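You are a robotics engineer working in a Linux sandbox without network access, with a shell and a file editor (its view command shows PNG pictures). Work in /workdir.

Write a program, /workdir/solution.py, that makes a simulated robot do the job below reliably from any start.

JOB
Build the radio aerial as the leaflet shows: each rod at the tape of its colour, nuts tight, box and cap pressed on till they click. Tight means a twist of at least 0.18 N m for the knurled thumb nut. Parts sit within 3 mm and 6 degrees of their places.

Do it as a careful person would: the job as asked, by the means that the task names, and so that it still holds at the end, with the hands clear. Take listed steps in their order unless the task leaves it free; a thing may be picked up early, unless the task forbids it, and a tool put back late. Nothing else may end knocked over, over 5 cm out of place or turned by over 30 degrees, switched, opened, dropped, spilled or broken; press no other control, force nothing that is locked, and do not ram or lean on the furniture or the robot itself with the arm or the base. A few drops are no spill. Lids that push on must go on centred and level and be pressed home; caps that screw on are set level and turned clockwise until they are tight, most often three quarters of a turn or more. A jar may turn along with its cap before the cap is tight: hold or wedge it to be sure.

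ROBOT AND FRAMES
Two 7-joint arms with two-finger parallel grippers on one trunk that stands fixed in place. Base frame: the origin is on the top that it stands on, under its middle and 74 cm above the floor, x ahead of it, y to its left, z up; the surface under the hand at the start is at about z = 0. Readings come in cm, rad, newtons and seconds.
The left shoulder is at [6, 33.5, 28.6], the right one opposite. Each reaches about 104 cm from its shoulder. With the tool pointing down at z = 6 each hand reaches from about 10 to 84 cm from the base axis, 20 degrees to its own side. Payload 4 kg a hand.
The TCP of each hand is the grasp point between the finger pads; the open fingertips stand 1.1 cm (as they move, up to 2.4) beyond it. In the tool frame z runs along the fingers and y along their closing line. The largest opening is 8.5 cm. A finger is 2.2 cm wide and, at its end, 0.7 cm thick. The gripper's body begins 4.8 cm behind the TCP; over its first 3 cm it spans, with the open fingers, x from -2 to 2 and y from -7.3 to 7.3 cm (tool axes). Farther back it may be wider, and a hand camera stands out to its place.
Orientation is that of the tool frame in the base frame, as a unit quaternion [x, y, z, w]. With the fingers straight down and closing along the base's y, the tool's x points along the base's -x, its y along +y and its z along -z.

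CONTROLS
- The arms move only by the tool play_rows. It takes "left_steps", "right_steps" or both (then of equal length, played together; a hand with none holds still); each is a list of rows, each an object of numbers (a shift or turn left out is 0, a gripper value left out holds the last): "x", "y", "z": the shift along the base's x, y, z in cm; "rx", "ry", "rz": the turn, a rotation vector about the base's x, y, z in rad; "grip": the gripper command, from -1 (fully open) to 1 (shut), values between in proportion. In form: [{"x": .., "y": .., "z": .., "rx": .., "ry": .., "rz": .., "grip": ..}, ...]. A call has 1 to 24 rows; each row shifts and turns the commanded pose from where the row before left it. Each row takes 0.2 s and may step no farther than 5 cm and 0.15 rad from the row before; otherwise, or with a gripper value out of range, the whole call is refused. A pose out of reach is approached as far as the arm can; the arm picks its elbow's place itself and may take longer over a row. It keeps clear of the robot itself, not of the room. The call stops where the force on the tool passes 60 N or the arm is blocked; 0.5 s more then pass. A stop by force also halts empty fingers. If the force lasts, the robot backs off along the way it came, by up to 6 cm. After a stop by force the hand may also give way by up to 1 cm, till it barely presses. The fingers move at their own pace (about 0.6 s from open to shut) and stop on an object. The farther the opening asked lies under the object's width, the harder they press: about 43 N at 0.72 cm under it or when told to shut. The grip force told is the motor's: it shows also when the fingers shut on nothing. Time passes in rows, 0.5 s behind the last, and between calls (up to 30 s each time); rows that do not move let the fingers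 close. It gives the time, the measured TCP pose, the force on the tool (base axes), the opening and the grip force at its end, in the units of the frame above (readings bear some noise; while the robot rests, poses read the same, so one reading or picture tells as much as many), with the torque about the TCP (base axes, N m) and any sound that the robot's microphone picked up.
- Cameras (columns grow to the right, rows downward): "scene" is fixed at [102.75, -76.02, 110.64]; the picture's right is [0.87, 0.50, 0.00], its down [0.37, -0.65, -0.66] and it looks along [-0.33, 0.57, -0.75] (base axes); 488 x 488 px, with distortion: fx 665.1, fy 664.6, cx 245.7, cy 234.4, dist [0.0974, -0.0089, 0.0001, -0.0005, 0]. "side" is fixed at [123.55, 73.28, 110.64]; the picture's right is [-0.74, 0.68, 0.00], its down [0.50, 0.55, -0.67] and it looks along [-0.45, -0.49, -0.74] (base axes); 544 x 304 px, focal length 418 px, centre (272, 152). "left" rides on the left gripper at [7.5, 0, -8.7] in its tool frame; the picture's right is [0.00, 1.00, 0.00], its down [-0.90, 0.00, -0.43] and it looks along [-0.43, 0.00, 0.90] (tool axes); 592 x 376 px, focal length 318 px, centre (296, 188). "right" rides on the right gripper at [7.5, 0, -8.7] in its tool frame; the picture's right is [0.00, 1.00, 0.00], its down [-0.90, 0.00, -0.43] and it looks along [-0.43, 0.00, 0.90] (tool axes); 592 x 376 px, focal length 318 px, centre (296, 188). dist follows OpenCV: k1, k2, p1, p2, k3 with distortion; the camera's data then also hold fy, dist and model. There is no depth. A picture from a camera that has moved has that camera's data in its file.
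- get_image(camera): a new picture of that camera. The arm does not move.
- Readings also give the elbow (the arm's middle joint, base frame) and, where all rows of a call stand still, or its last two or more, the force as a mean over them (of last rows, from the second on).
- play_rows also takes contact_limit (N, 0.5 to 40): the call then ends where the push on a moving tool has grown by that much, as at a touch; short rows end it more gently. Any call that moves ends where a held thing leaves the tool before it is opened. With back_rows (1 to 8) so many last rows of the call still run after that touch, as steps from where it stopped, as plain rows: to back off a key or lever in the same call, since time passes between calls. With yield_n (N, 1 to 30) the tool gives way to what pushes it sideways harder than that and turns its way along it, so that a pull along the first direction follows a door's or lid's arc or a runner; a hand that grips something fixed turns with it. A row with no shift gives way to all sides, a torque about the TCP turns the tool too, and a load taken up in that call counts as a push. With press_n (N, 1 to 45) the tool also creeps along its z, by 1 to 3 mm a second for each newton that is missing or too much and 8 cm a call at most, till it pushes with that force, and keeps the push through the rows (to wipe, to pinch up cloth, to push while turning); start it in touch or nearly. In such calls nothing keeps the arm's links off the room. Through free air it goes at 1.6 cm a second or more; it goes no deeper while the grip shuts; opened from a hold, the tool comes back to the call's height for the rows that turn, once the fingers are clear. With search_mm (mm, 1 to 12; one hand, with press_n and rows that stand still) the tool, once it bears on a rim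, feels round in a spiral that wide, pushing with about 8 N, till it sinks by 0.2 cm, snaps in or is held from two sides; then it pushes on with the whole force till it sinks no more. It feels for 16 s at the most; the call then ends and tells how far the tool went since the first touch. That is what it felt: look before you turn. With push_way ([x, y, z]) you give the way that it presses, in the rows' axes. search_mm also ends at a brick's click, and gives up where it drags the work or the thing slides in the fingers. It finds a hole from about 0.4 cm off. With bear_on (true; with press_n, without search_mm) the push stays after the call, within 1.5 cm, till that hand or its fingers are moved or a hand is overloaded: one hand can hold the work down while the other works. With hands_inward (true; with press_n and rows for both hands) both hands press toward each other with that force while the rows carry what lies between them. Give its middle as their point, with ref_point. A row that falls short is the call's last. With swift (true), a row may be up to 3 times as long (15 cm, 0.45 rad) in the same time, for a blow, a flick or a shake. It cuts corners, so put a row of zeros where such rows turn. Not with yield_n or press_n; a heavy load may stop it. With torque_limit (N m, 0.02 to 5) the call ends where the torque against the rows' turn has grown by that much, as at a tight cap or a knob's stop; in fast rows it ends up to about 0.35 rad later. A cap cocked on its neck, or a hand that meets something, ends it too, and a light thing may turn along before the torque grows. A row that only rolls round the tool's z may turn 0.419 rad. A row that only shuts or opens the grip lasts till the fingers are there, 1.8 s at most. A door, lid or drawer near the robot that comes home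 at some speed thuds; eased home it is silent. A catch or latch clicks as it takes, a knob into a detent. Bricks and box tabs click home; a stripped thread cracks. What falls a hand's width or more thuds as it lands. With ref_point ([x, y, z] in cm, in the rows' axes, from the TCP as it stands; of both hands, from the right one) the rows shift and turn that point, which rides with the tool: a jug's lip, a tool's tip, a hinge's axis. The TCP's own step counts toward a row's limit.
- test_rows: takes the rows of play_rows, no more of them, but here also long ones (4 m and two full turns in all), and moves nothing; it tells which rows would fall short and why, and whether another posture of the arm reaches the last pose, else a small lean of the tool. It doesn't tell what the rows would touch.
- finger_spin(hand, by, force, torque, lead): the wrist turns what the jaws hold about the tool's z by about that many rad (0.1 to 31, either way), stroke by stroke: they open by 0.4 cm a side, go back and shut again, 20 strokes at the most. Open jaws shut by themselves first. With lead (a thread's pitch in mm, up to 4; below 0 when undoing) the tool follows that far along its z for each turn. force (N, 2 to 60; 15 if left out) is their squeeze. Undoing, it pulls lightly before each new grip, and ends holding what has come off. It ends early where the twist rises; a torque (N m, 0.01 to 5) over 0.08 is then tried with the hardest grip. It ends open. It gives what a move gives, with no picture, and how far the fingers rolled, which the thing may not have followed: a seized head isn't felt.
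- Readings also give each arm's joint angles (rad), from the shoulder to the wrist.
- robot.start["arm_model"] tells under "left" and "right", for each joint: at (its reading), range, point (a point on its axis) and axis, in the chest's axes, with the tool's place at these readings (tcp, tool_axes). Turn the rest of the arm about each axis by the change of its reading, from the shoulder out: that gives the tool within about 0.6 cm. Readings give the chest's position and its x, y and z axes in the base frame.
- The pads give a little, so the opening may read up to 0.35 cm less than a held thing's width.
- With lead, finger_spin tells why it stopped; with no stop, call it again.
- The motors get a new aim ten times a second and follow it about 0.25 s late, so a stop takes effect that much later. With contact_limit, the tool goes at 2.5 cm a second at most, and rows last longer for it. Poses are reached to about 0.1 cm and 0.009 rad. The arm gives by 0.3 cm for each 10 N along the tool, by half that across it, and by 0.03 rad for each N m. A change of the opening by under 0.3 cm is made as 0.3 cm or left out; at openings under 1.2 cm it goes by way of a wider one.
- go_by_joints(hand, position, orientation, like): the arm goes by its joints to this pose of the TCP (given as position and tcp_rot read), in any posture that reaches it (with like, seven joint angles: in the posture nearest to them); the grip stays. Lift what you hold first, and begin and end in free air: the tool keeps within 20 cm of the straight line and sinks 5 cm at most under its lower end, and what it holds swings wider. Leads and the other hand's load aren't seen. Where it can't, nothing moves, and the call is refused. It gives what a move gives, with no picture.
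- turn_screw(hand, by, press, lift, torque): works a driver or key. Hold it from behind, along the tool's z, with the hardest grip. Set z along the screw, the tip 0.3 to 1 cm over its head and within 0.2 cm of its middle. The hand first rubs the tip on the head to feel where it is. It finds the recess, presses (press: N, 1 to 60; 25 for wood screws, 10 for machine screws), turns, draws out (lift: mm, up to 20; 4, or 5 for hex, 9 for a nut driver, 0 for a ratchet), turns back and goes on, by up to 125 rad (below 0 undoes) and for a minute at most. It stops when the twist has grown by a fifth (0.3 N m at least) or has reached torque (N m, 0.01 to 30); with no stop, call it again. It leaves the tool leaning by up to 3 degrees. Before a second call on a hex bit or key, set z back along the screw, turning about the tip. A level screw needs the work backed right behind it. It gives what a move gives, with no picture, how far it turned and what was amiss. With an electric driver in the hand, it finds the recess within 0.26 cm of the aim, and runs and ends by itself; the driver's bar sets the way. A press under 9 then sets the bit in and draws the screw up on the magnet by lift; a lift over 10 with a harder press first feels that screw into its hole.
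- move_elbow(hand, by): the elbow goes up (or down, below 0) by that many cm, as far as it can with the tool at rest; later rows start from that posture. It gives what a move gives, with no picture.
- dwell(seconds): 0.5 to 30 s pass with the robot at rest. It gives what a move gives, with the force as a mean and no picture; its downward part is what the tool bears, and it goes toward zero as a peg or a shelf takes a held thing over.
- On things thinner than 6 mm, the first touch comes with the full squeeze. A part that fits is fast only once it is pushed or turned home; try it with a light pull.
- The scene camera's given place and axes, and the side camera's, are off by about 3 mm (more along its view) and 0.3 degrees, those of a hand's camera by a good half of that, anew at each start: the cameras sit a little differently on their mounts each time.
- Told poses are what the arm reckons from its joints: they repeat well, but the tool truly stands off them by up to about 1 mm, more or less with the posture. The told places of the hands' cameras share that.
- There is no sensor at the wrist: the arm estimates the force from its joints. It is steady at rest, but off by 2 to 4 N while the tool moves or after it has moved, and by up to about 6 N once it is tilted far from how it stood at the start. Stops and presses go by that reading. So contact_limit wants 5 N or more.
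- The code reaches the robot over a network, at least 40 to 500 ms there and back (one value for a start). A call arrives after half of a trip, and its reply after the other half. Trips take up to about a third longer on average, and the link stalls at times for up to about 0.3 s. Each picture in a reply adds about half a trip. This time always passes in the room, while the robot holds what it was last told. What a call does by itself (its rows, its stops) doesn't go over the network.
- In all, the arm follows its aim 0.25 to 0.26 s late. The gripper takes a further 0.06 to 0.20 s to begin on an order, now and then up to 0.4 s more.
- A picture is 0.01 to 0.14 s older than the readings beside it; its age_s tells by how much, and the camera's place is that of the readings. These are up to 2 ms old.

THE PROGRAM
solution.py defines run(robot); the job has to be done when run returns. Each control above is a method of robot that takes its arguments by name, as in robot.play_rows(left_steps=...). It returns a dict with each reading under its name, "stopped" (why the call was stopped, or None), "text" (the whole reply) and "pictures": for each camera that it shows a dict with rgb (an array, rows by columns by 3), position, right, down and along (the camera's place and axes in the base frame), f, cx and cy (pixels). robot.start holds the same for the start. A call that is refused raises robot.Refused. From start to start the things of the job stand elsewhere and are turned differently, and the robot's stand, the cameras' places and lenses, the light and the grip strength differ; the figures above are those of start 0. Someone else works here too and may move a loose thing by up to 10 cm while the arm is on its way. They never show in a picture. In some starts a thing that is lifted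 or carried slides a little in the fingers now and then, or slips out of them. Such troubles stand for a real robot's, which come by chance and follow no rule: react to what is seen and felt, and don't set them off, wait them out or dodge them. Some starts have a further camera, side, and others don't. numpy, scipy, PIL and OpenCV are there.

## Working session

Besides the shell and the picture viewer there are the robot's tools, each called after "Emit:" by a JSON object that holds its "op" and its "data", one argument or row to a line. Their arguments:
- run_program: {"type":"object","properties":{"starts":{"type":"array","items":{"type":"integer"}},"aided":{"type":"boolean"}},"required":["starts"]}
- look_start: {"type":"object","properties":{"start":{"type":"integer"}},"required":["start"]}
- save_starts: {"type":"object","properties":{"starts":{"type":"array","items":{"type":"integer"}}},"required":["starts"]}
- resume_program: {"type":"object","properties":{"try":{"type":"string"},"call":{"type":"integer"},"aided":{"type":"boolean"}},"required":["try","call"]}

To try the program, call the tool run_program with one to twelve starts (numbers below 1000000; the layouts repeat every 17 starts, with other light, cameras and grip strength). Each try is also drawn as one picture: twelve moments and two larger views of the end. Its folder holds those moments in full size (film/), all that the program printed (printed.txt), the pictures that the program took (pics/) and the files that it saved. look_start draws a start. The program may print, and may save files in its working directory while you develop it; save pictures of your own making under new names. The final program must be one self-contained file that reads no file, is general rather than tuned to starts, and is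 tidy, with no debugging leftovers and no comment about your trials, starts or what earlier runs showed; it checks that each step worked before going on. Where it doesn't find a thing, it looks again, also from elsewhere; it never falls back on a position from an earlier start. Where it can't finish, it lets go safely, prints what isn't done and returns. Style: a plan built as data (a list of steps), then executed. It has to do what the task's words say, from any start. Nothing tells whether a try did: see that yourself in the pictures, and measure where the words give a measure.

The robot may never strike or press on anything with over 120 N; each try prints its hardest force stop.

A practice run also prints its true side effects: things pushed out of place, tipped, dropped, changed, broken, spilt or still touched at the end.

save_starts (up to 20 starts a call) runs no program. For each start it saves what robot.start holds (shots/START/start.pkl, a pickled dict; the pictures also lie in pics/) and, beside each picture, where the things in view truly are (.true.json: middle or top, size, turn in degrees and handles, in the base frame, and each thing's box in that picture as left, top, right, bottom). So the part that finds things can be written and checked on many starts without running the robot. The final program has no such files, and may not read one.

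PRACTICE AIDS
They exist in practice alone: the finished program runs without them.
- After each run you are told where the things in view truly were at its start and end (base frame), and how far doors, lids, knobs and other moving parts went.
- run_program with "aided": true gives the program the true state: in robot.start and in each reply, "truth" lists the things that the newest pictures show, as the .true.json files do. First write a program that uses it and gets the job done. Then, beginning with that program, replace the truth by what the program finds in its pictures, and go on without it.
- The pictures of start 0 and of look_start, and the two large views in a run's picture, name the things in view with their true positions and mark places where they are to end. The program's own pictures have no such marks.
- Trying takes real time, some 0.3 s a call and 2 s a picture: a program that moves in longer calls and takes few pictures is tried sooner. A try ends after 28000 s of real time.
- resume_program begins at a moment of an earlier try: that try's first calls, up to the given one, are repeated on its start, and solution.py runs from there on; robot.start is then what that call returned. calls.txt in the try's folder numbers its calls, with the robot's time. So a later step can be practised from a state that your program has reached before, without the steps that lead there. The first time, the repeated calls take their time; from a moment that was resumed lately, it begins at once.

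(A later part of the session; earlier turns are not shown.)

View /workdir/view/a.png

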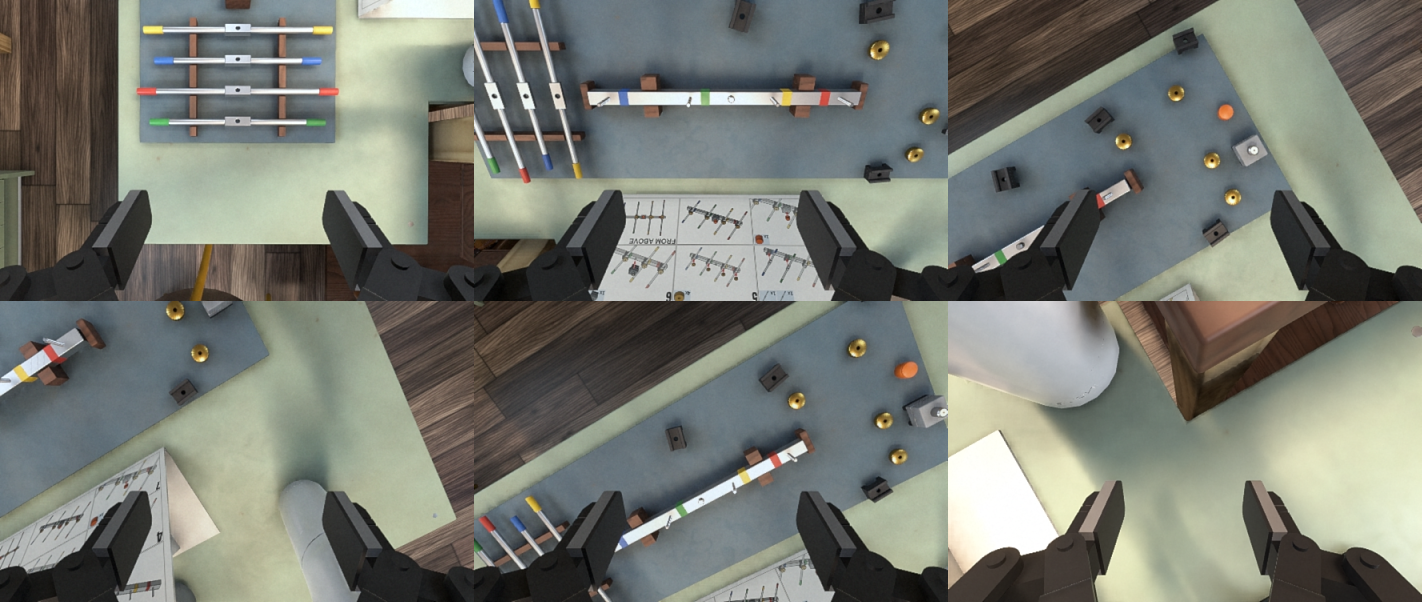

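```bash
cd /workdir && wc -l src/*.py && cat src/10_geometry.py src/20_things.py
```

```text
  203 src/10_geometry.py
  139 src/20_things.py
  178 src/30_fit.py
   73 src/40_find.py
  209 src/45_parts.py
  185 src/50_arm.py
  121 src/60_bench.py
  212 src/70_plan.py
  435 src/80_job.py
 1755 total
"""Builds the radio aerial: saddles, rods, thumb nuts, feed box and weather cap.

Lengths are in cm and angles in rad. Poses are 4 x 4 matrices. The boom's frame lies on the
table under the boom's middle, with x along it towards the rod rack and z up.
"""
import copy
import heapq
import itertools
from collections import Counter
from dataclasses import dataclass
from functools import cached_property, lru_cache

import cv2
import numpy as np
from scipy.spatial.transform import Rotation

X, Y, Z = np.eye(3)


# ---------------------------------------------------------------- poses

def pose(rotation=None, place=(0, 0, 0)):
    T = np.eye(4)
    if rotation is not None:
        T[:3, :3] = rotation
    T[:3, 3] = place
    return T


def shift(x=0.0, y=0.0, z=0.0):
    return pose(place=(x, y, z))


def turn(vector):
    return pose(cv2.Rodrigues(np.asarray(vector, float))[0])


def inverse(T):
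    return pose(T[:3, :3].T, -T[:3, :3].T @ T[:3, 3])


def apply(T, points):
    return np.asarray(points, float) @ T[:3, :3].T + T[:3, 3]


def rotvec(T):
    return Rotation.from_matrix(T[:3, :3]).as_rotvec()


def norm(v):
    return np.sqrt(np.sum(np.square(v), axis=-1))


def angle(a, b):
    return float(np.arccos(np.clip(a @ b / (norm(a) * norm(b)), -1, 1)))


def tilt(T):
    return angle(T[:3, 2], Z)


def wrap(a):
    return (a + np.pi) % (2 * np.pi) - np.pi


def swing(a, b):
    """The shortest turn that takes direction a to direction b, as a rotation vector."""
    axis = np.cross(a, b)
    return axis / norm(axis) * angle(a, b) if norm(axis) > 1e-9 else np.zeros(3)


def at(T, place):
    return pose(T[:3, :3], place)


# ---------------------------------------------------------------- shapes

def line(a, b, step=0.2):
    """Points along a straight edge, each with the bit of the edge that it stands for."""
    a, b = np.array(a, float), np.array(b, float)
    n = max(1, round(norm(b - a) / step))
    share = (np.arange(n)[:, None] + 0.5) / n
    return np.hstack([a + share * (b - a), np.tile((b - a) / n, (n, 1))])


def ring(centre, radius, axis=2, step=0.2):
    n = max(10, round(2 * np.pi * radius / step))
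    a, b = np.eye(3)[(axis + 1) % 3], np.eye(3)[(axis + 2) % 3]
    t = np.arange(n)[:, None] * 2 * np.pi / n
    return np.hstack([centre + radius * (np.cos(t) * a + np.sin(t) * b),
                      2 * np.pi * radius / n * (np.cos(t) * b - np.sin(t) * a)])


def belt(box, axis, level, step=0.2):
    """A line right round a box, at this level along one of its axes."""
    i, j = (axis + 1) % 3, (axis + 2) % 3
    corners = np.full((5, 3), float(level))
    corners[:, i] = np.take(box[i], [0, 1, 1, 0, 0])
    corners[:, j] = np.take(box[j], [0, 0, 1, 1, 0])
    return np.vstack([line(a, b, step) for a, b in zip(corners, corners[1:])])


def mirrored(box, axis):
    other = list(box)
    other[axis] = (-box[axis][1], -box[axis][0])
    return [box, tuple(other)]


class Shape:
    """A rigid thing made of boxes (three ranges) and drums (centre, axis, radius, half length).

    Marks are further lines that show in a picture, such as holes and the borders of tapes. Shiny
    drums mirror the room, so their edges are not looked for.
    """

    def __init__(self, boxes=(), drums=(), marks=(), shiny=(), step=0.2):
        ranges = np.array(boxes, float).reshape(-1, 3, 2)
        self.low, self.high = ranges[..., 0], ranges[..., 1]
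        self.drums = [(np.array(c, float), a, r, h) for c, a, r, h in list(drums) + list(shiny)]
        self.matt = self.drums[:len(drums)]
        self.step = step
        edges = [self._box_edges(ranges, step) if len(ranges) else np.zeros((0, 6))]
        for centre, axis, radius, half in self.matt:
            edges += [ring(centre + end * half * np.eye(3)[axis], radius, axis, step) for end in (-1, 1)]
        edges = np.vstack(edges + list(marks))
        self.edges = edges[self.distance(edges[:, :3]) > -0.02]
        self.pieces = [np.array(list(itertools.product(*np.linspace(low, high, 5).T))) for low, high in zip(self.low, self.high)]
        self.pieces += [np.vstack([ring(centre + level * np.eye(3)[axis], radius, axis, 2 * step)[:, :3]
                                   for level in np.linspace(-half, half, 2 + int(2 * half / max(radius, 0.7)))])
                        for centre, axis, radius, half in self.drums]
        self.points = np.vstack([self.edges[:, :3]] + self.pieces[len(self.low):])
        self.radius = norm(self.points).max()
        self.bounds = self.points.min(0), self.points.max(0)

    @cached_property
    def skin(self):
        """Points all over the surface."""
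        spacing = max(0.5, 1.5 * self.step)
        lattices = [np.stack(np.meshgrid(*(np.linspace(a, b, 2 + int((b - a) / spacing)) for a, b in zip(low, high))), -1)
                    for low, high in zip(self.low, self.high)]
        points = np.vstack([lattice.reshape(-1, 3) for lattice in lattices] + self.pieces[len(self.low):])
        return points[self.distance(points) > -0.02]

    def _box_edges(self, ranges, step):
        """The boxes' edges, without those that lie flush in a face of the whole."""
        kept = []
        for box, axis in itertools.product(ranges, range(3)):
            i, j = (axis + 1) % 3, (axis + 2) % 3
            for a, b in itertools.product(box[i], box[j]):
                ends = np.zeros((2, 3))
                ends[:, axis], ends[:, i], ends[:, j] = box[axis], a, b
                edge = line(*ends, step)
                filled = sum(self.distance(edge[:, :3] + 0.01 * (s * np.eye(3)[i] + t * np.eye(3)[j])) < 0
                             for s in (-1, 1) for t in (-1, 1))
                kept.append(edge[filled % 2 == 1])
        return np.vstack(kept)

    def distance(self, points):
        """The signed distance of each point from the surface."""
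        best = np.full(len(points), np.inf)
        if len(self.low):
            d = np.maximum(self.low - points[:, None], points[:, None] - self.high)
            best = (norm(np.maximum(d, 0)) + np.minimum(d.max(-1), 0)).min(1)
        for centre, axis, radius, half in self.drums:
            p = points - centre
            along, out = np.abs(p[:, axis]) - half, np.hypot(p[:, axis - 1], p[:, axis - 2]) - radius
            best = np.minimum(best, np.hypot(np.maximum(along, 0), np.maximum(out, 0))
                              + np.minimum(np.maximum(along, out), 0))
        return best

    def hides(self, points, eye, shrink=0.015):
        """Which points are hidden from the eye by this shape, made smaller by shrink."""
        ray = eye - points
        ray[np.abs(ray) < 1e-9] = 1e-9
        hidden = np.zeros(len(points), bool)
        if len(self.low):
            a = (self.low + shrink - points[:, None]) / ray[:, None]
            b = (self.high - shrink - points[:, None]) / ray[:, None]
            hidden = (np.maximum(np.minimum(a, b).max(-1), 0) < np.minimum(np.maximum(a, b).min(-1), 1)).any(1)
        for centre, axis, radius, half in self.drums:
            p, flat = points - centre, [axis - 1, axis - 2]
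            a, b = (shrink - half - p[:, axis]) / ray[:, axis], (half - shrink - p[:, axis]) / ray[:, axis]
            square = np.sum(ray[:, flat] ** 2, 1)
            middle = -np.sum(p[:, flat] * ray[:, flat], 1) / square
            width = np.sqrt(np.maximum(middle ** 2 - (np.sum(p[:, flat] ** 2, 1) - (radius - shrink) ** 2) / square, 0))
            hidden |= (np.maximum(np.maximum(np.minimum(a, b), middle - width), 0)
                       < np.minimum(np.minimum(np.maximum(a, b), middle + width), 1))
        return hidden

    def outline(self, eye):
        """The edges that are seen from the eye, with the flanks of the drums."""
        edges = [self.edges]
        for centre, axis, radius, half in self.matt:
            along = np.eye(3)[axis]
            out = (eye - centre) * (1 - along)
            far = norm(out)
            if far > 1.5 * radius:
                cos = radius / far
                for side in (-1, 1):
                    p = centre + radius / far * (cos * out + side * np.sqrt(1 - cos ** 2) * np.cross(along, out))
                    edges.append(line(p - half * along, p + half * along, self.step))
        edges = np.vstack(edges)
        return edges[~self.hides(edges[:, :3], eye)]


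# ---------------------------------------------------------------- the things of the job

BOARD_TOP, BOOM_TOP, STUD_TOP = 0.9, 4.5, 8.1
BOARD_HALF = np.array([43.0, 16.0])
STUDS = (-17.0, -7.0, 5.0, 17.0)
TAPES = (-14.8, -9.2, 2.8, 14.8)
PIN = -1.0


def make_boom():
    bar = ((-20, 20), (-0.975, 0.975), (2.55, BOOM_TOP - 0.05))
    studs = [((u, 0, 6.2), 2, 0.29, 1.8) for u in STUDS]
    tapes = [belt(bar, 0, u + side * 0.66) for u in TAPES for side in (-1, 1)]
    return Shape([bar], studs + [((PIN, 0, 4.78), 2, 0.49, 0.34)], tapes)


def make_cradle():
    blocks = [((u - 1.1, u + 1.1), v, (BOARD_TOP, 4.08)) for u in (-12, 11) for v in ((-3, -1.1), (1.1, 3))]
    return Shape(blocks + mirrored(((20.15, 21.25), (-1.95, 1.95), (BOARD_TOP, 3.65)), 0), step=0.4)


def make_leaflet():
    """In the frame of its printed face, which leans back from the middle of its lower edge."""
    return Shape([((-21, 21), (0, 0.3), (0, 29.7))], step=0.7)


def make_saddle():
    plate = ((-1.295, 1.295), (-1.79, 1.79), (-0.29, 0.47))
    legs = mirrored((plate[0], (1.07, 1.79), (-1.08, -0.29)), 1)
    walls = mirrored(((0.78, 1.295), plate[1], (0.47, 1.08)), 0)
    return Shape([plate] + legs + walls, marks=[ring((0, 0, z), 0.36, step=0.1) for z in plate[2]])


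def make_rod(length):
    block = ((-0.7, 0.7), (-1.99, 1.99), (-0.54, 0.54))
    tips = [((0, end * (length / 2 - 1.56), 0), 1, 0.53, 1.47) for end in (-1, 1)]
    holes = [ring((0, 0, z), 0.345, step=0.1) for z in block[2]]
    return Shape([block], tips, holes, shiny=[((0, 0, 0), 1, 0.45, length / 2 - 0.3)])


def make_nut():
    holes = [ring((0, 0, z), 0.295, step=0.1) for z in (-0.7, 0.68)]
    return Shape(drums=[((0, 0, 0.22), 2, 1.31, 0.38)], marks=holes + [ring((0, 0, -0.7), 0.62)],
                 shiny=[((0, 0, -0.2), 2, 1.15, 0.15), ((0, 0, -0.5), 2, 0.62, 0.2)])


def make_box():
    body = ((-1.98, 1.98), (-1.77, 1.77), (-1.73, 1.05))
    rails = mirrored((body[0], (1.07, 1.77), (-2.49, -1.73)), 1)
    marks = [belt(body, 2, -1.73), belt(body, 2, -0.76), ring((0, 0, 2.5), 0.6)]
    return Shape([body] + rails, [((0, 0, 1.72), 2, 0.74, 0.67)], marks)


def make_cap():
    return Shape(drums=[((0, 0, 0), 2, 1.165, 0.91)])


def fingertip(opening):
    """How far the fingertips stand beyond the TCP."""
    return float(np.sqrt(5.75 ** 2 - (opening / 2 - 0.55) ** 2)) - 3.3


def make_pads(opening):
    """The lines of the finger pads that the hand's own camera sees."""
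    w, t = opening / 2, fingertip(opening)
    lines = [((1.075, 0.157, -3.6), (1.075, 0.157, -0.6)), ((1.075, 0.675, -3.6), (1.075, 0.675, -0.6)),
             ((1.075, 0.2, -3.711), (1.075, 0.6, -3.711)), ((0.92, 0.15, -0.062), (0.92, 0.6, -0.062)),
             ((-1.128, 0.012, -3.4), (-1.128, 0.012, -0.6))]
    return Shape(marks=[line(*(np.array(ends) + (0, w, t)) * (1, side, 1), 0.08) for ends in lines for side in (-1, 1)])


@lru_cache(maxsize=None)
def make_hand(opening, whole=True):
    """The fingers and their links; if whole, also the camera and the wrist."""
    w, t = opening / 2, fingertip(opening)
    knuckles = max(6.2, w + 3.1)
    boxes = (mirrored(((-1.1, 1.1), (w, w + 0.72), (t - 3.8, t)), 1)
             + mirrored(((-0.7, 0.7), (w + 0.7, w + 1.4), (t - 3.8, t - 1.0)), 1)
             + mirrored(((-1.9, 1.9), (w + 0.1, w + 1.6), (t - 7.0, t - 3.8)), 1)
             + mirrored(((-1.4, 1.4), (w + 0.1, w + 3.1), (t - 7.0, t - 4.5)), 1)
             + [((-2, 2), (-knuckles, knuckles), (-9.5, t - 6.8))])
    if not whole:
        return Shape(boxes, step=5)
    boxes += [((5.5, 10.5), (-2, 2), (-12, -7.2)), ((-5.5, 9), (-5, 5), (-18, -11.5))]
    return Shape(boxes, shiny=[((0, 0, -21), 2, 4.7, 14.6)], step=0.5)


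MOUNT = pose(np.array([[0, -0.9027, -0.4303], [1, 0, 0], [0, -0.4303, 0.9027]]), (7.5, 0, -8.7))
LEAFLET_LEAN = turn(-0.468 * X)
BOOM, CRADLE, LEAFLET = make_boom(), make_cradle(), make_leaflet()
BOARD = Shape([((-BOARD_HALF[0], BOARD_HALF[0]), (-BOARD_HALF[1], BOARD_HALF[1]), (-0.1, BOARD_TOP))], step=1)
RACK = Shape(mirrored(((23.3, 41.9), (6.5, 7.5), (BOARD_TOP, 2.9)), 1), step=0.5)
POSTS = Shape(shiny=[((x, y, 18), 2, 6.5, 18) for x, y in ((0, 0), (6, 33.5), (6, -33.5))], step=0.8)
LEAFLET_STAND = Shape([((-21, 21), (0, 19.3), (0, 0.3)), ((-16, 16), (9, 19.3), (0, 17))], step=1)


@dataclass(eq=False)
class Kind:
    name: str
    shape: Shape
    size: tuple             # overall, along its own axes
    colour: str
    closing: tuple          # the axes along which the fingers may close on it
    hold: float             # how far above its middle it is held
    depths: tuple           # how far the fingertips may reach past that point
    round: bool = False

    def twins(self, count=12):
        """The turns that leave it looking the same."""
        if self.round:
            return [turn(a * Z) for a in np.arange(count) * 2 * np.pi / count]
        twins = [np.eye(4), turn(np.pi * Z)]
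        return twins + [T @ turn(np.pi * Y) for T in twins] if self.name == "rod" else twins


@dataclass(eq=False)
class Part:
    kind: Kind
    pose: np.ndarray
    seen_from: float = np.inf       # the distance of the nearest look at it
    failures: int = 0

    @property
    def place(self):
        return self.pose[:3, 3]

    @property
    def solid(self):
        return self.kind.shape, self.pose


SADDLE = Kind("saddle", make_saddle(), (2.6, 3.6, 2.2), "dark", (0, 1), 0.1, (0.55, 0.1))
NUT = Kind("nut", make_nut(), (2.7, 2.7, 1.4), "gold", (0,), 0.2, (0.5, 0.25), round=True)
BOX = Kind("box", make_box(), (4.0, 3.6, 5.0), "grey", (1, 0), -0.3, (0.7, 0.2))
CAP = Kind("cap", make_cap(), (2.4, 2.4, 1.9), "orange", (0,), 0.0, (0.4, 0.1), round=True)
RODS = {colour: Kind("rod", make_rod(length), (1.4, length, 1.1), colour, (0,), 0.0, (0.15, -0.05))
        for colour, length in (("red", 31.4), ("yellow", 29.4), ("green", 27.4), ("blue", 26.0))}
```

```bash
cd /workdir && cat src/30_fit.py src/40_find.py
```

```text
# ---------------------------------------------------------------- pictures

CHANCE = 0.3     # how well an edge that isn't there is borne out by a cluttered picture


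def disc(radius):
    return cv2.getStructuringElement(cv2.MORPH_ELLIPSE, (2 * int(radius) + 1,) * 2)


def sample(image, uv, border=cv2.BORDER_CONSTANT):
    flat = uv.reshape(len(uv), -1, 2).astype(np.float32)
    return cv2.remap(image, flat, None, cv2.INTER_LINEAR, borderMode=border).reshape(uv.shape[:-1] + image.shape[2:])


def ramp(value, zero, one):
    return np.clip((value - zero) / (one - zero), 0, 1)


def grid(xs, ys, z=0.0):
    return np.stack(np.broadcast_arrays(*np.meshgrid(xs, ys), z), -1)


class View:
    """A picture with its camera. The blinds are (shape, pose) pairs that may hide things."""

    def __init__(self, picture, correction=np.eye(4), blinds=()):
        self.rgb = np.asarray(picture["rgb"])[..., :3].astype(np.float32)
        axes = np.column_stack([picture["right"], picture["down"], picture["along"]])
        self.pose = correction @ pose(Rotation.from_matrix(axes).as_matrix(), picture["position"])
        self.eye = self.pose[:3, 3]
        self.focal = np.array([picture["f"], picture.get("fy") or picture["f"]], float)
        self.centre = np.array([picture["cx"], picture["cy"]], float) - 0.5
        self.lens = np.array(picture["dist"], float) if picture.get("dist") is not None else np.zeros(5)
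        self.size = np.array(self.rgb.shape[1::-1])
        self.blinds = list(blinds)
        self._edge_maps = {}

    def moved(self, T, blinds):
        """The same camera at another pose, to tell what it would show from there."""
        other = copy.copy(self)
        other.pose, other.eye, other.blinds = T, T[:3, 3], blinds
        return other

    def project(self, points):
        p = apply(inverse(self.pose), points)
        xy = p[..., :2] / np.maximum(p[..., 2:], 1e-3)
        if self.lens.any():
            k1, k2, p1, p2, k3 = self.lens[:5]
            x, y = xy[..., :1], xy[..., 1:]
            r = np.minimum(x * x + y * y, 1.5)
            xy = xy * (1 + r * (k1 + r * (k2 + r * k3))) + np.concatenate(
                [2 * p1 * x * y + p2 * (r + 2 * x * x), p1 * (r + 2 * y * y) + 2 * p2 * x * y], -1)
        return xy * self.focal + self.centre

    def at_height(self, pixel, z):
        """Where the ray through a pixel meets this height."""
        xy = ((np.array(pixel, float) - self.centre) / self.focal).reshape(1, 1, 2)
        ray = self.pose[:3, :3] @ np.append(cv2.undistortPoints(xy, np.eye(3), self.lens), 1)
        return self.eye + ray * (z - self.eye[2]) / min(ray[2], -1e-3)

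    def shows(self, points, blinds=(), margin=4):
        uv = self.project(points)
        seen = ((uv > margin) & (uv < self.size - 1 - margin)).all(-1)
        for shape, T in self.blinds + list(blinds):
            if seen.any():
                back = inverse(T)
                seen[seen] = ~shape.hides(apply(back, points[seen]), apply(back, self.eye), shrink=-0.04)
        return seen

    def cover(self, things, grow=0):
        """The pixels that these (shape, pose) pairs take up."""
        mask = np.zeros(self.rgb.shape[:2], np.uint8)
        for shape, T in things:
            for piece in shape.pieces:
                points = apply(T, piece)
                points = points[(points - self.eye) @ self.pose[:3, 2] > 1]
                if len(points) > 2:
                    cv2.fillConvexPoly(mask, cv2.convexHull(np.round(self.project(points) * 4).astype(np.int32)), 1, shift=2)
        return cv2.dilate(mask, disc(grow)) > 0

    def scale(self, point):
        """Pixels to a cm at this point."""
        return self.focal[0] / max((point - self.eye) @ self.pose[:3, 2], 1)

    def colours(self, uv):
        return sample(self.rgb, uv, cv2.BORDER_REPLICATE)

    def trace(self, edges, T, shifts=0):
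        """A shape's edges in the picture: pixels, normals and lengths."""
        uv = self.project(apply(T, edges[:, :3]) + shifts)
        along = (self.project(apply(T, edges[:, :3] + 0.1 * edges[:, 3:]) + shifts) - uv) * 10
        length = np.maximum(norm(along), 1e-6)
        return uv, along[..., ::-1] * (-1, 1) / length[..., None], length

    def edge_maps(self, slack):
        """For each of eight directions, how clearly an edge runs that way within slack pixels."""
        if slack not in self._edge_maps:
            smooth = cv2.GaussianBlur(self.rgb, (0, 0), 0.7 + 0.1 * slack)
            gx, gy = (cv2.Sobel(smooth, -1, *order, scale=0.125) for order in ((1, 0), (0, 1)))
            xx, xy, yy = (np.sum(a * b, -1) for a, b in ((gx, gx), (gx, gy), (gy, gy)))
            slope = np.sqrt(xx + yy) + 1e-6
            clear = (1 - np.exp(-(slope / (smooth.sum(-1) + 90) / 0.022) ** 2)) * (slope / cv2.dilate(slope, disc(1))) ** 4
            way = 0.5 * np.arctan2(2 * xy, xx - yy)
            maps = [cv2.GaussianBlur(cv2.dilate(clear * np.cos(way - k * np.pi / 8) ** 10, disc(slack)), (0, 0), 0.7 * slack)
                    for k in range(8)]
            self._edge_maps[slack] = np.pad(maps, ((0, 0), (1, 1), (1, 1)), constant_values=CHANCE)
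        return self._edge_maps[slack]

    def support(self, uv, normal, length, slack):
        """By how many pixels of these edges the picture does better than chance."""
        way = np.round(np.arctan2(normal[..., 1], normal[..., 0]) * 8 / np.pi).astype(int) % 8
        pixel = np.clip(np.round(uv) + 1, 0, self.size + 1).astype(int)
        return np.sum((self.edge_maps(slack)[way, pixel[..., 1], pixel[..., 0]] - CHANCE) * length, -1)

    def edges_of(self, shape, T, blinds=()):
        edges = shape.outline(apply(inverse(T), self.eye))
        return edges[self.shows(apply(T, edges[:, :3]), blinds)]

    def snap(self, uv, normal, reach):
        """How far along each normal the likeliest edge lies, and how clear it is (0 to 1)."""
        steps = np.arange(-reach - 2, reach + 2.1, 0.5)
        grid = (uv[:, None, None] + steps[:, None, None] * normal[:, None, None]
                + np.array([-2, -1, 0, 1, 2])[:, None] * (normal[:, ::-1] * (1, -1))[:, None, None])
        profile = self.colours(grid).mean(2)
        slope = norm(profile[:, 4:] + profile[:, 3:-1] - profile[:, 1:-3] - profile[:, :-4])
        contrast = slope / (profile[:, 2:-2].sum(-1) + 90)
        before, here, after = slope[:, :-2], slope[:, 1:-1], slope[:, 2:]
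        place = steps[3:-3] + 0.25 * (before - after) / np.minimum(before - 2 * here + after, -1e-6)
        clear = np.where((here > before) & (here >= after), 1 - np.exp(-(contrast[:, 1:-1] / 0.09) ** 2), 0)
        best = np.argmax(clear * np.sqrt(here) * np.exp(-2 * (steps[3:-3] / reach) ** 2), 1)[:, None]
        clear = np.take_along_axis(clear, best, 1)[:, 0]
        return np.where(clear > 0, np.take_along_axis(place, best, 1)[:, 0], 0), clear


@dataclass
class Fit:
    pose: np.ndarray
    share: float        # of the edges in sight, the share that the picture bears out
    length: float       # of the edges in sight, in pixels
    odds: float = 1.0   # how likely such a pose is in itself


def fit(shape, T, views, spread, blinds=(), reaches=(5, 4, 3, 2, 2), prior=None, axes=None):
    """Moves a shape until its edges lie on those in the pictures.

    The spread tells how far it may be from the prior pose: three shifts, then three turns, along
    the given axes (the prior's own if left out).
    """
    prior = T if prior is None else prior
    axes = (prior if axes is None else axes)[:3, :3]
    pull = np.diag(1 / np.square(spread))
    share = total = 0.0
    for reach in reaches:
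        slopes, misses, weights, lengths = [], [], [], []
        for view in views:
            edges = view.edges_of(shape, T, blinds)
            if len(edges):
                uv, normal, length = view.trace(edges, T)
                miss, clear = view.snap(uv, normal, reach)
                points = apply(T, edges[:, :3])
                slope = np.column_stack([np.sum((view.project(points + 0.01 * a) - uv) * normal, 1) * 100
                                         for a in np.eye(3)])
                slopes.append(np.hstack([slope @ axes, np.cross(points - T[:3, 3], slope) @ axes]))
                misses.append(miss), weights.append(clear), lengths.append(length)
        if not slopes:
            return Fit(T, 0.0, 0.0)
        J, miss, clear, length = map(np.concatenate, (slopes, misses, weights, lengths))
        off = np.concatenate([(T[:3, 3] - prior[:3, 3]) @ axes, rotvec(T @ inverse(prior)) @ axes])
        step = np.zeros(6)
        for width in np.geomspace(reach, max(0.2 * reach, 0.5), 6):
            weight = clear * np.minimum(length, 4) / 4 / (1 + ((miss - J @ step) / width) ** 2) ** 2 / width ** 2
            step = np.linalg.solve(J.T * weight @ J + pull, J.T * weight @ miss - pull @ off)
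        T = at(turn(axes @ step[3:]) @ T, T[:3, 3] + axes @ step[:3])
        total = length.sum()
        share = np.sum(length * clear * np.exp(-0.5 * ((miss - J @ step) / 0.7) ** 2)) / total
    return Fit(T, share, total)


# ---------------------------------------------------------------- finding the board and the leaflet

TINTS = {"red": (0.9, -0.45, -0.45), "yellow": (0.55, 0.25, -0.8), "green": (-0.45, 0.8, -0.35), "blue": (-0.6, -0.15, 0.8)}


def tint(rgb):
    """A colour without its brightness."""
    return (rgb - rgb.mean(-1, keepdims=True)) / (rgb.mean(-1, keepdims=True) + 20)


def tape_tints(boom, views):
    """The colour of each tape against the bare metal beside it, from the view that shows it best."""
    found = np.zeros((len(TAPES), 3))
    for view, (i, u) in itertools.product(views, enumerate(TAPES)):
        points = apply(boom, grid([u - 1.3, u, u + 1.3], [-0.4, 0, 0.4], BOOM_TOP))
        if view.shows(points.reshape(-1, 3)).all():
            before, tape, after = tint(view.colours(view.project(points)).mean(0))
            found[i] = max(found[i], tape - (before + after) / 2, key=norm)
    return found


def tape_colours(boom, views):
    """The tapes' colours in their order along the boom, or None if they don't show clearly."""
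    found = tape_tints(boom, views)
    likeness = lambda names: [found[i] @ TINTS[name] for i, name in enumerate(names)]
    names = max(itertools.permutations(TINTS), key=lambda names: sum(likeness(names)))
    return names if min(likeness(names)) > 0.12 else None


def find_board(views):
    """The boom's frame, from the board's outline, darker and bluer than the table, and from the boom on it."""
    rim = belt(np.column_stack([BOARD.low[0], BOARD.high[0]]), 2, BOARD_TOP, 4)
    out = np.cross(rim[:, 3:], Z) / norm(rim[:, 3:])[:, None]
    found = shift(50, 0)
    for step, steps, yaws in ((2, 20, np.arange(0, np.pi, 0.07)), (0.7, 4, np.arange(-4, 5) * 0.02), (0.25, 4, np.arange(-3, 4) * 0.007)):
        span = np.arange(-steps, steps + 1) * step
        shifts, guesses = grid(span, span).reshape(-1, 1, 3), []
        for yaw in yaws:
            T, score = found @ turn(yaw * Z), 0
            for view in views:
                inner, outer = (sample(view.rgb, view.project(apply(T, rim[:, :3] + side * (step + 0.3) * out) + shifts))
                                for side in (-1, 1))
                score = score + (ramp(outer.sum(-1) / (inner.sum(-1) + 1), 1.1, 1.5) * inner.any(-1)
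                                 * ramp((tint(inner) - tint(outer)) @ (-0.5, -0.5, 1), 0, 0.1)).sum(-1)
            guesses.append((score.max(), at(T, T[:3, 3] + shifts[score.argmax(), 0])))
        score, found = max(guesses, key=lambda guess: guess[0])
    if score < 0.25 * len(rim):
        return None
    ways = [refit_boom(found @ turn(a * Z), views) for a in (0, np.pi)]
    return max(ways, key=lambda way: norm(tape_tints(way.pose, views)).sum()).pose


def refit_boom(T, views, blinds=()):
    """The boom near a pose that may be a tape's width off."""
    fits = [fit(BOOM, T @ shift(x, y), views, (1, 1, 0.03, 0.001, 0.001, 0.02), blinds, (5, 4, 3, 2))
            for x in (-1, 0, 1) for y in (-0.3, 0.3)]
    return max(fits, key=lambda f: f.share)


def find_leaflet(boom, views):
    """The leaflet's foot: it stands between the board and the robot, its face towards the board."""
    shifts = grid(np.arange(-24, 28, 1.5), np.arange(14, 34, 1.0)).reshape(-1, 3) @ boom[:3, :3].T
    edges = belt(np.column_stack([LEAFLET.low[0], LEAFLET.high[0]]), 1, 0, 1.5)
    guesses = []
    for yaw in np.arange(-0.44, 0.45, 0.04):
        T = boom @ turn(yaw * Z) @ LEAFLET_LEAN
        score = sum(view.support(*view.trace(edges, T, shifts[:, None]), 3) / view.focal[0] * view.eye[2] for view in views)
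        guesses.append((score.max(), at(T, T[:3, 3] + shifts[score.argmax()])))
    guesses.sort(key=lambda guess: -guess[0])
    fits = [fit(LEAFLET, T, views, (2, 2, 0.05, 0.003, 0.003, 0.05), axes=boom, reaches=(6, 5, 4, 3)) for _, T in guesses[:5]]
    return max(fits, key=lambda f: f.length * (f.share - 0.15)).pose @ inverse(LEAFLET_LEAN)
```

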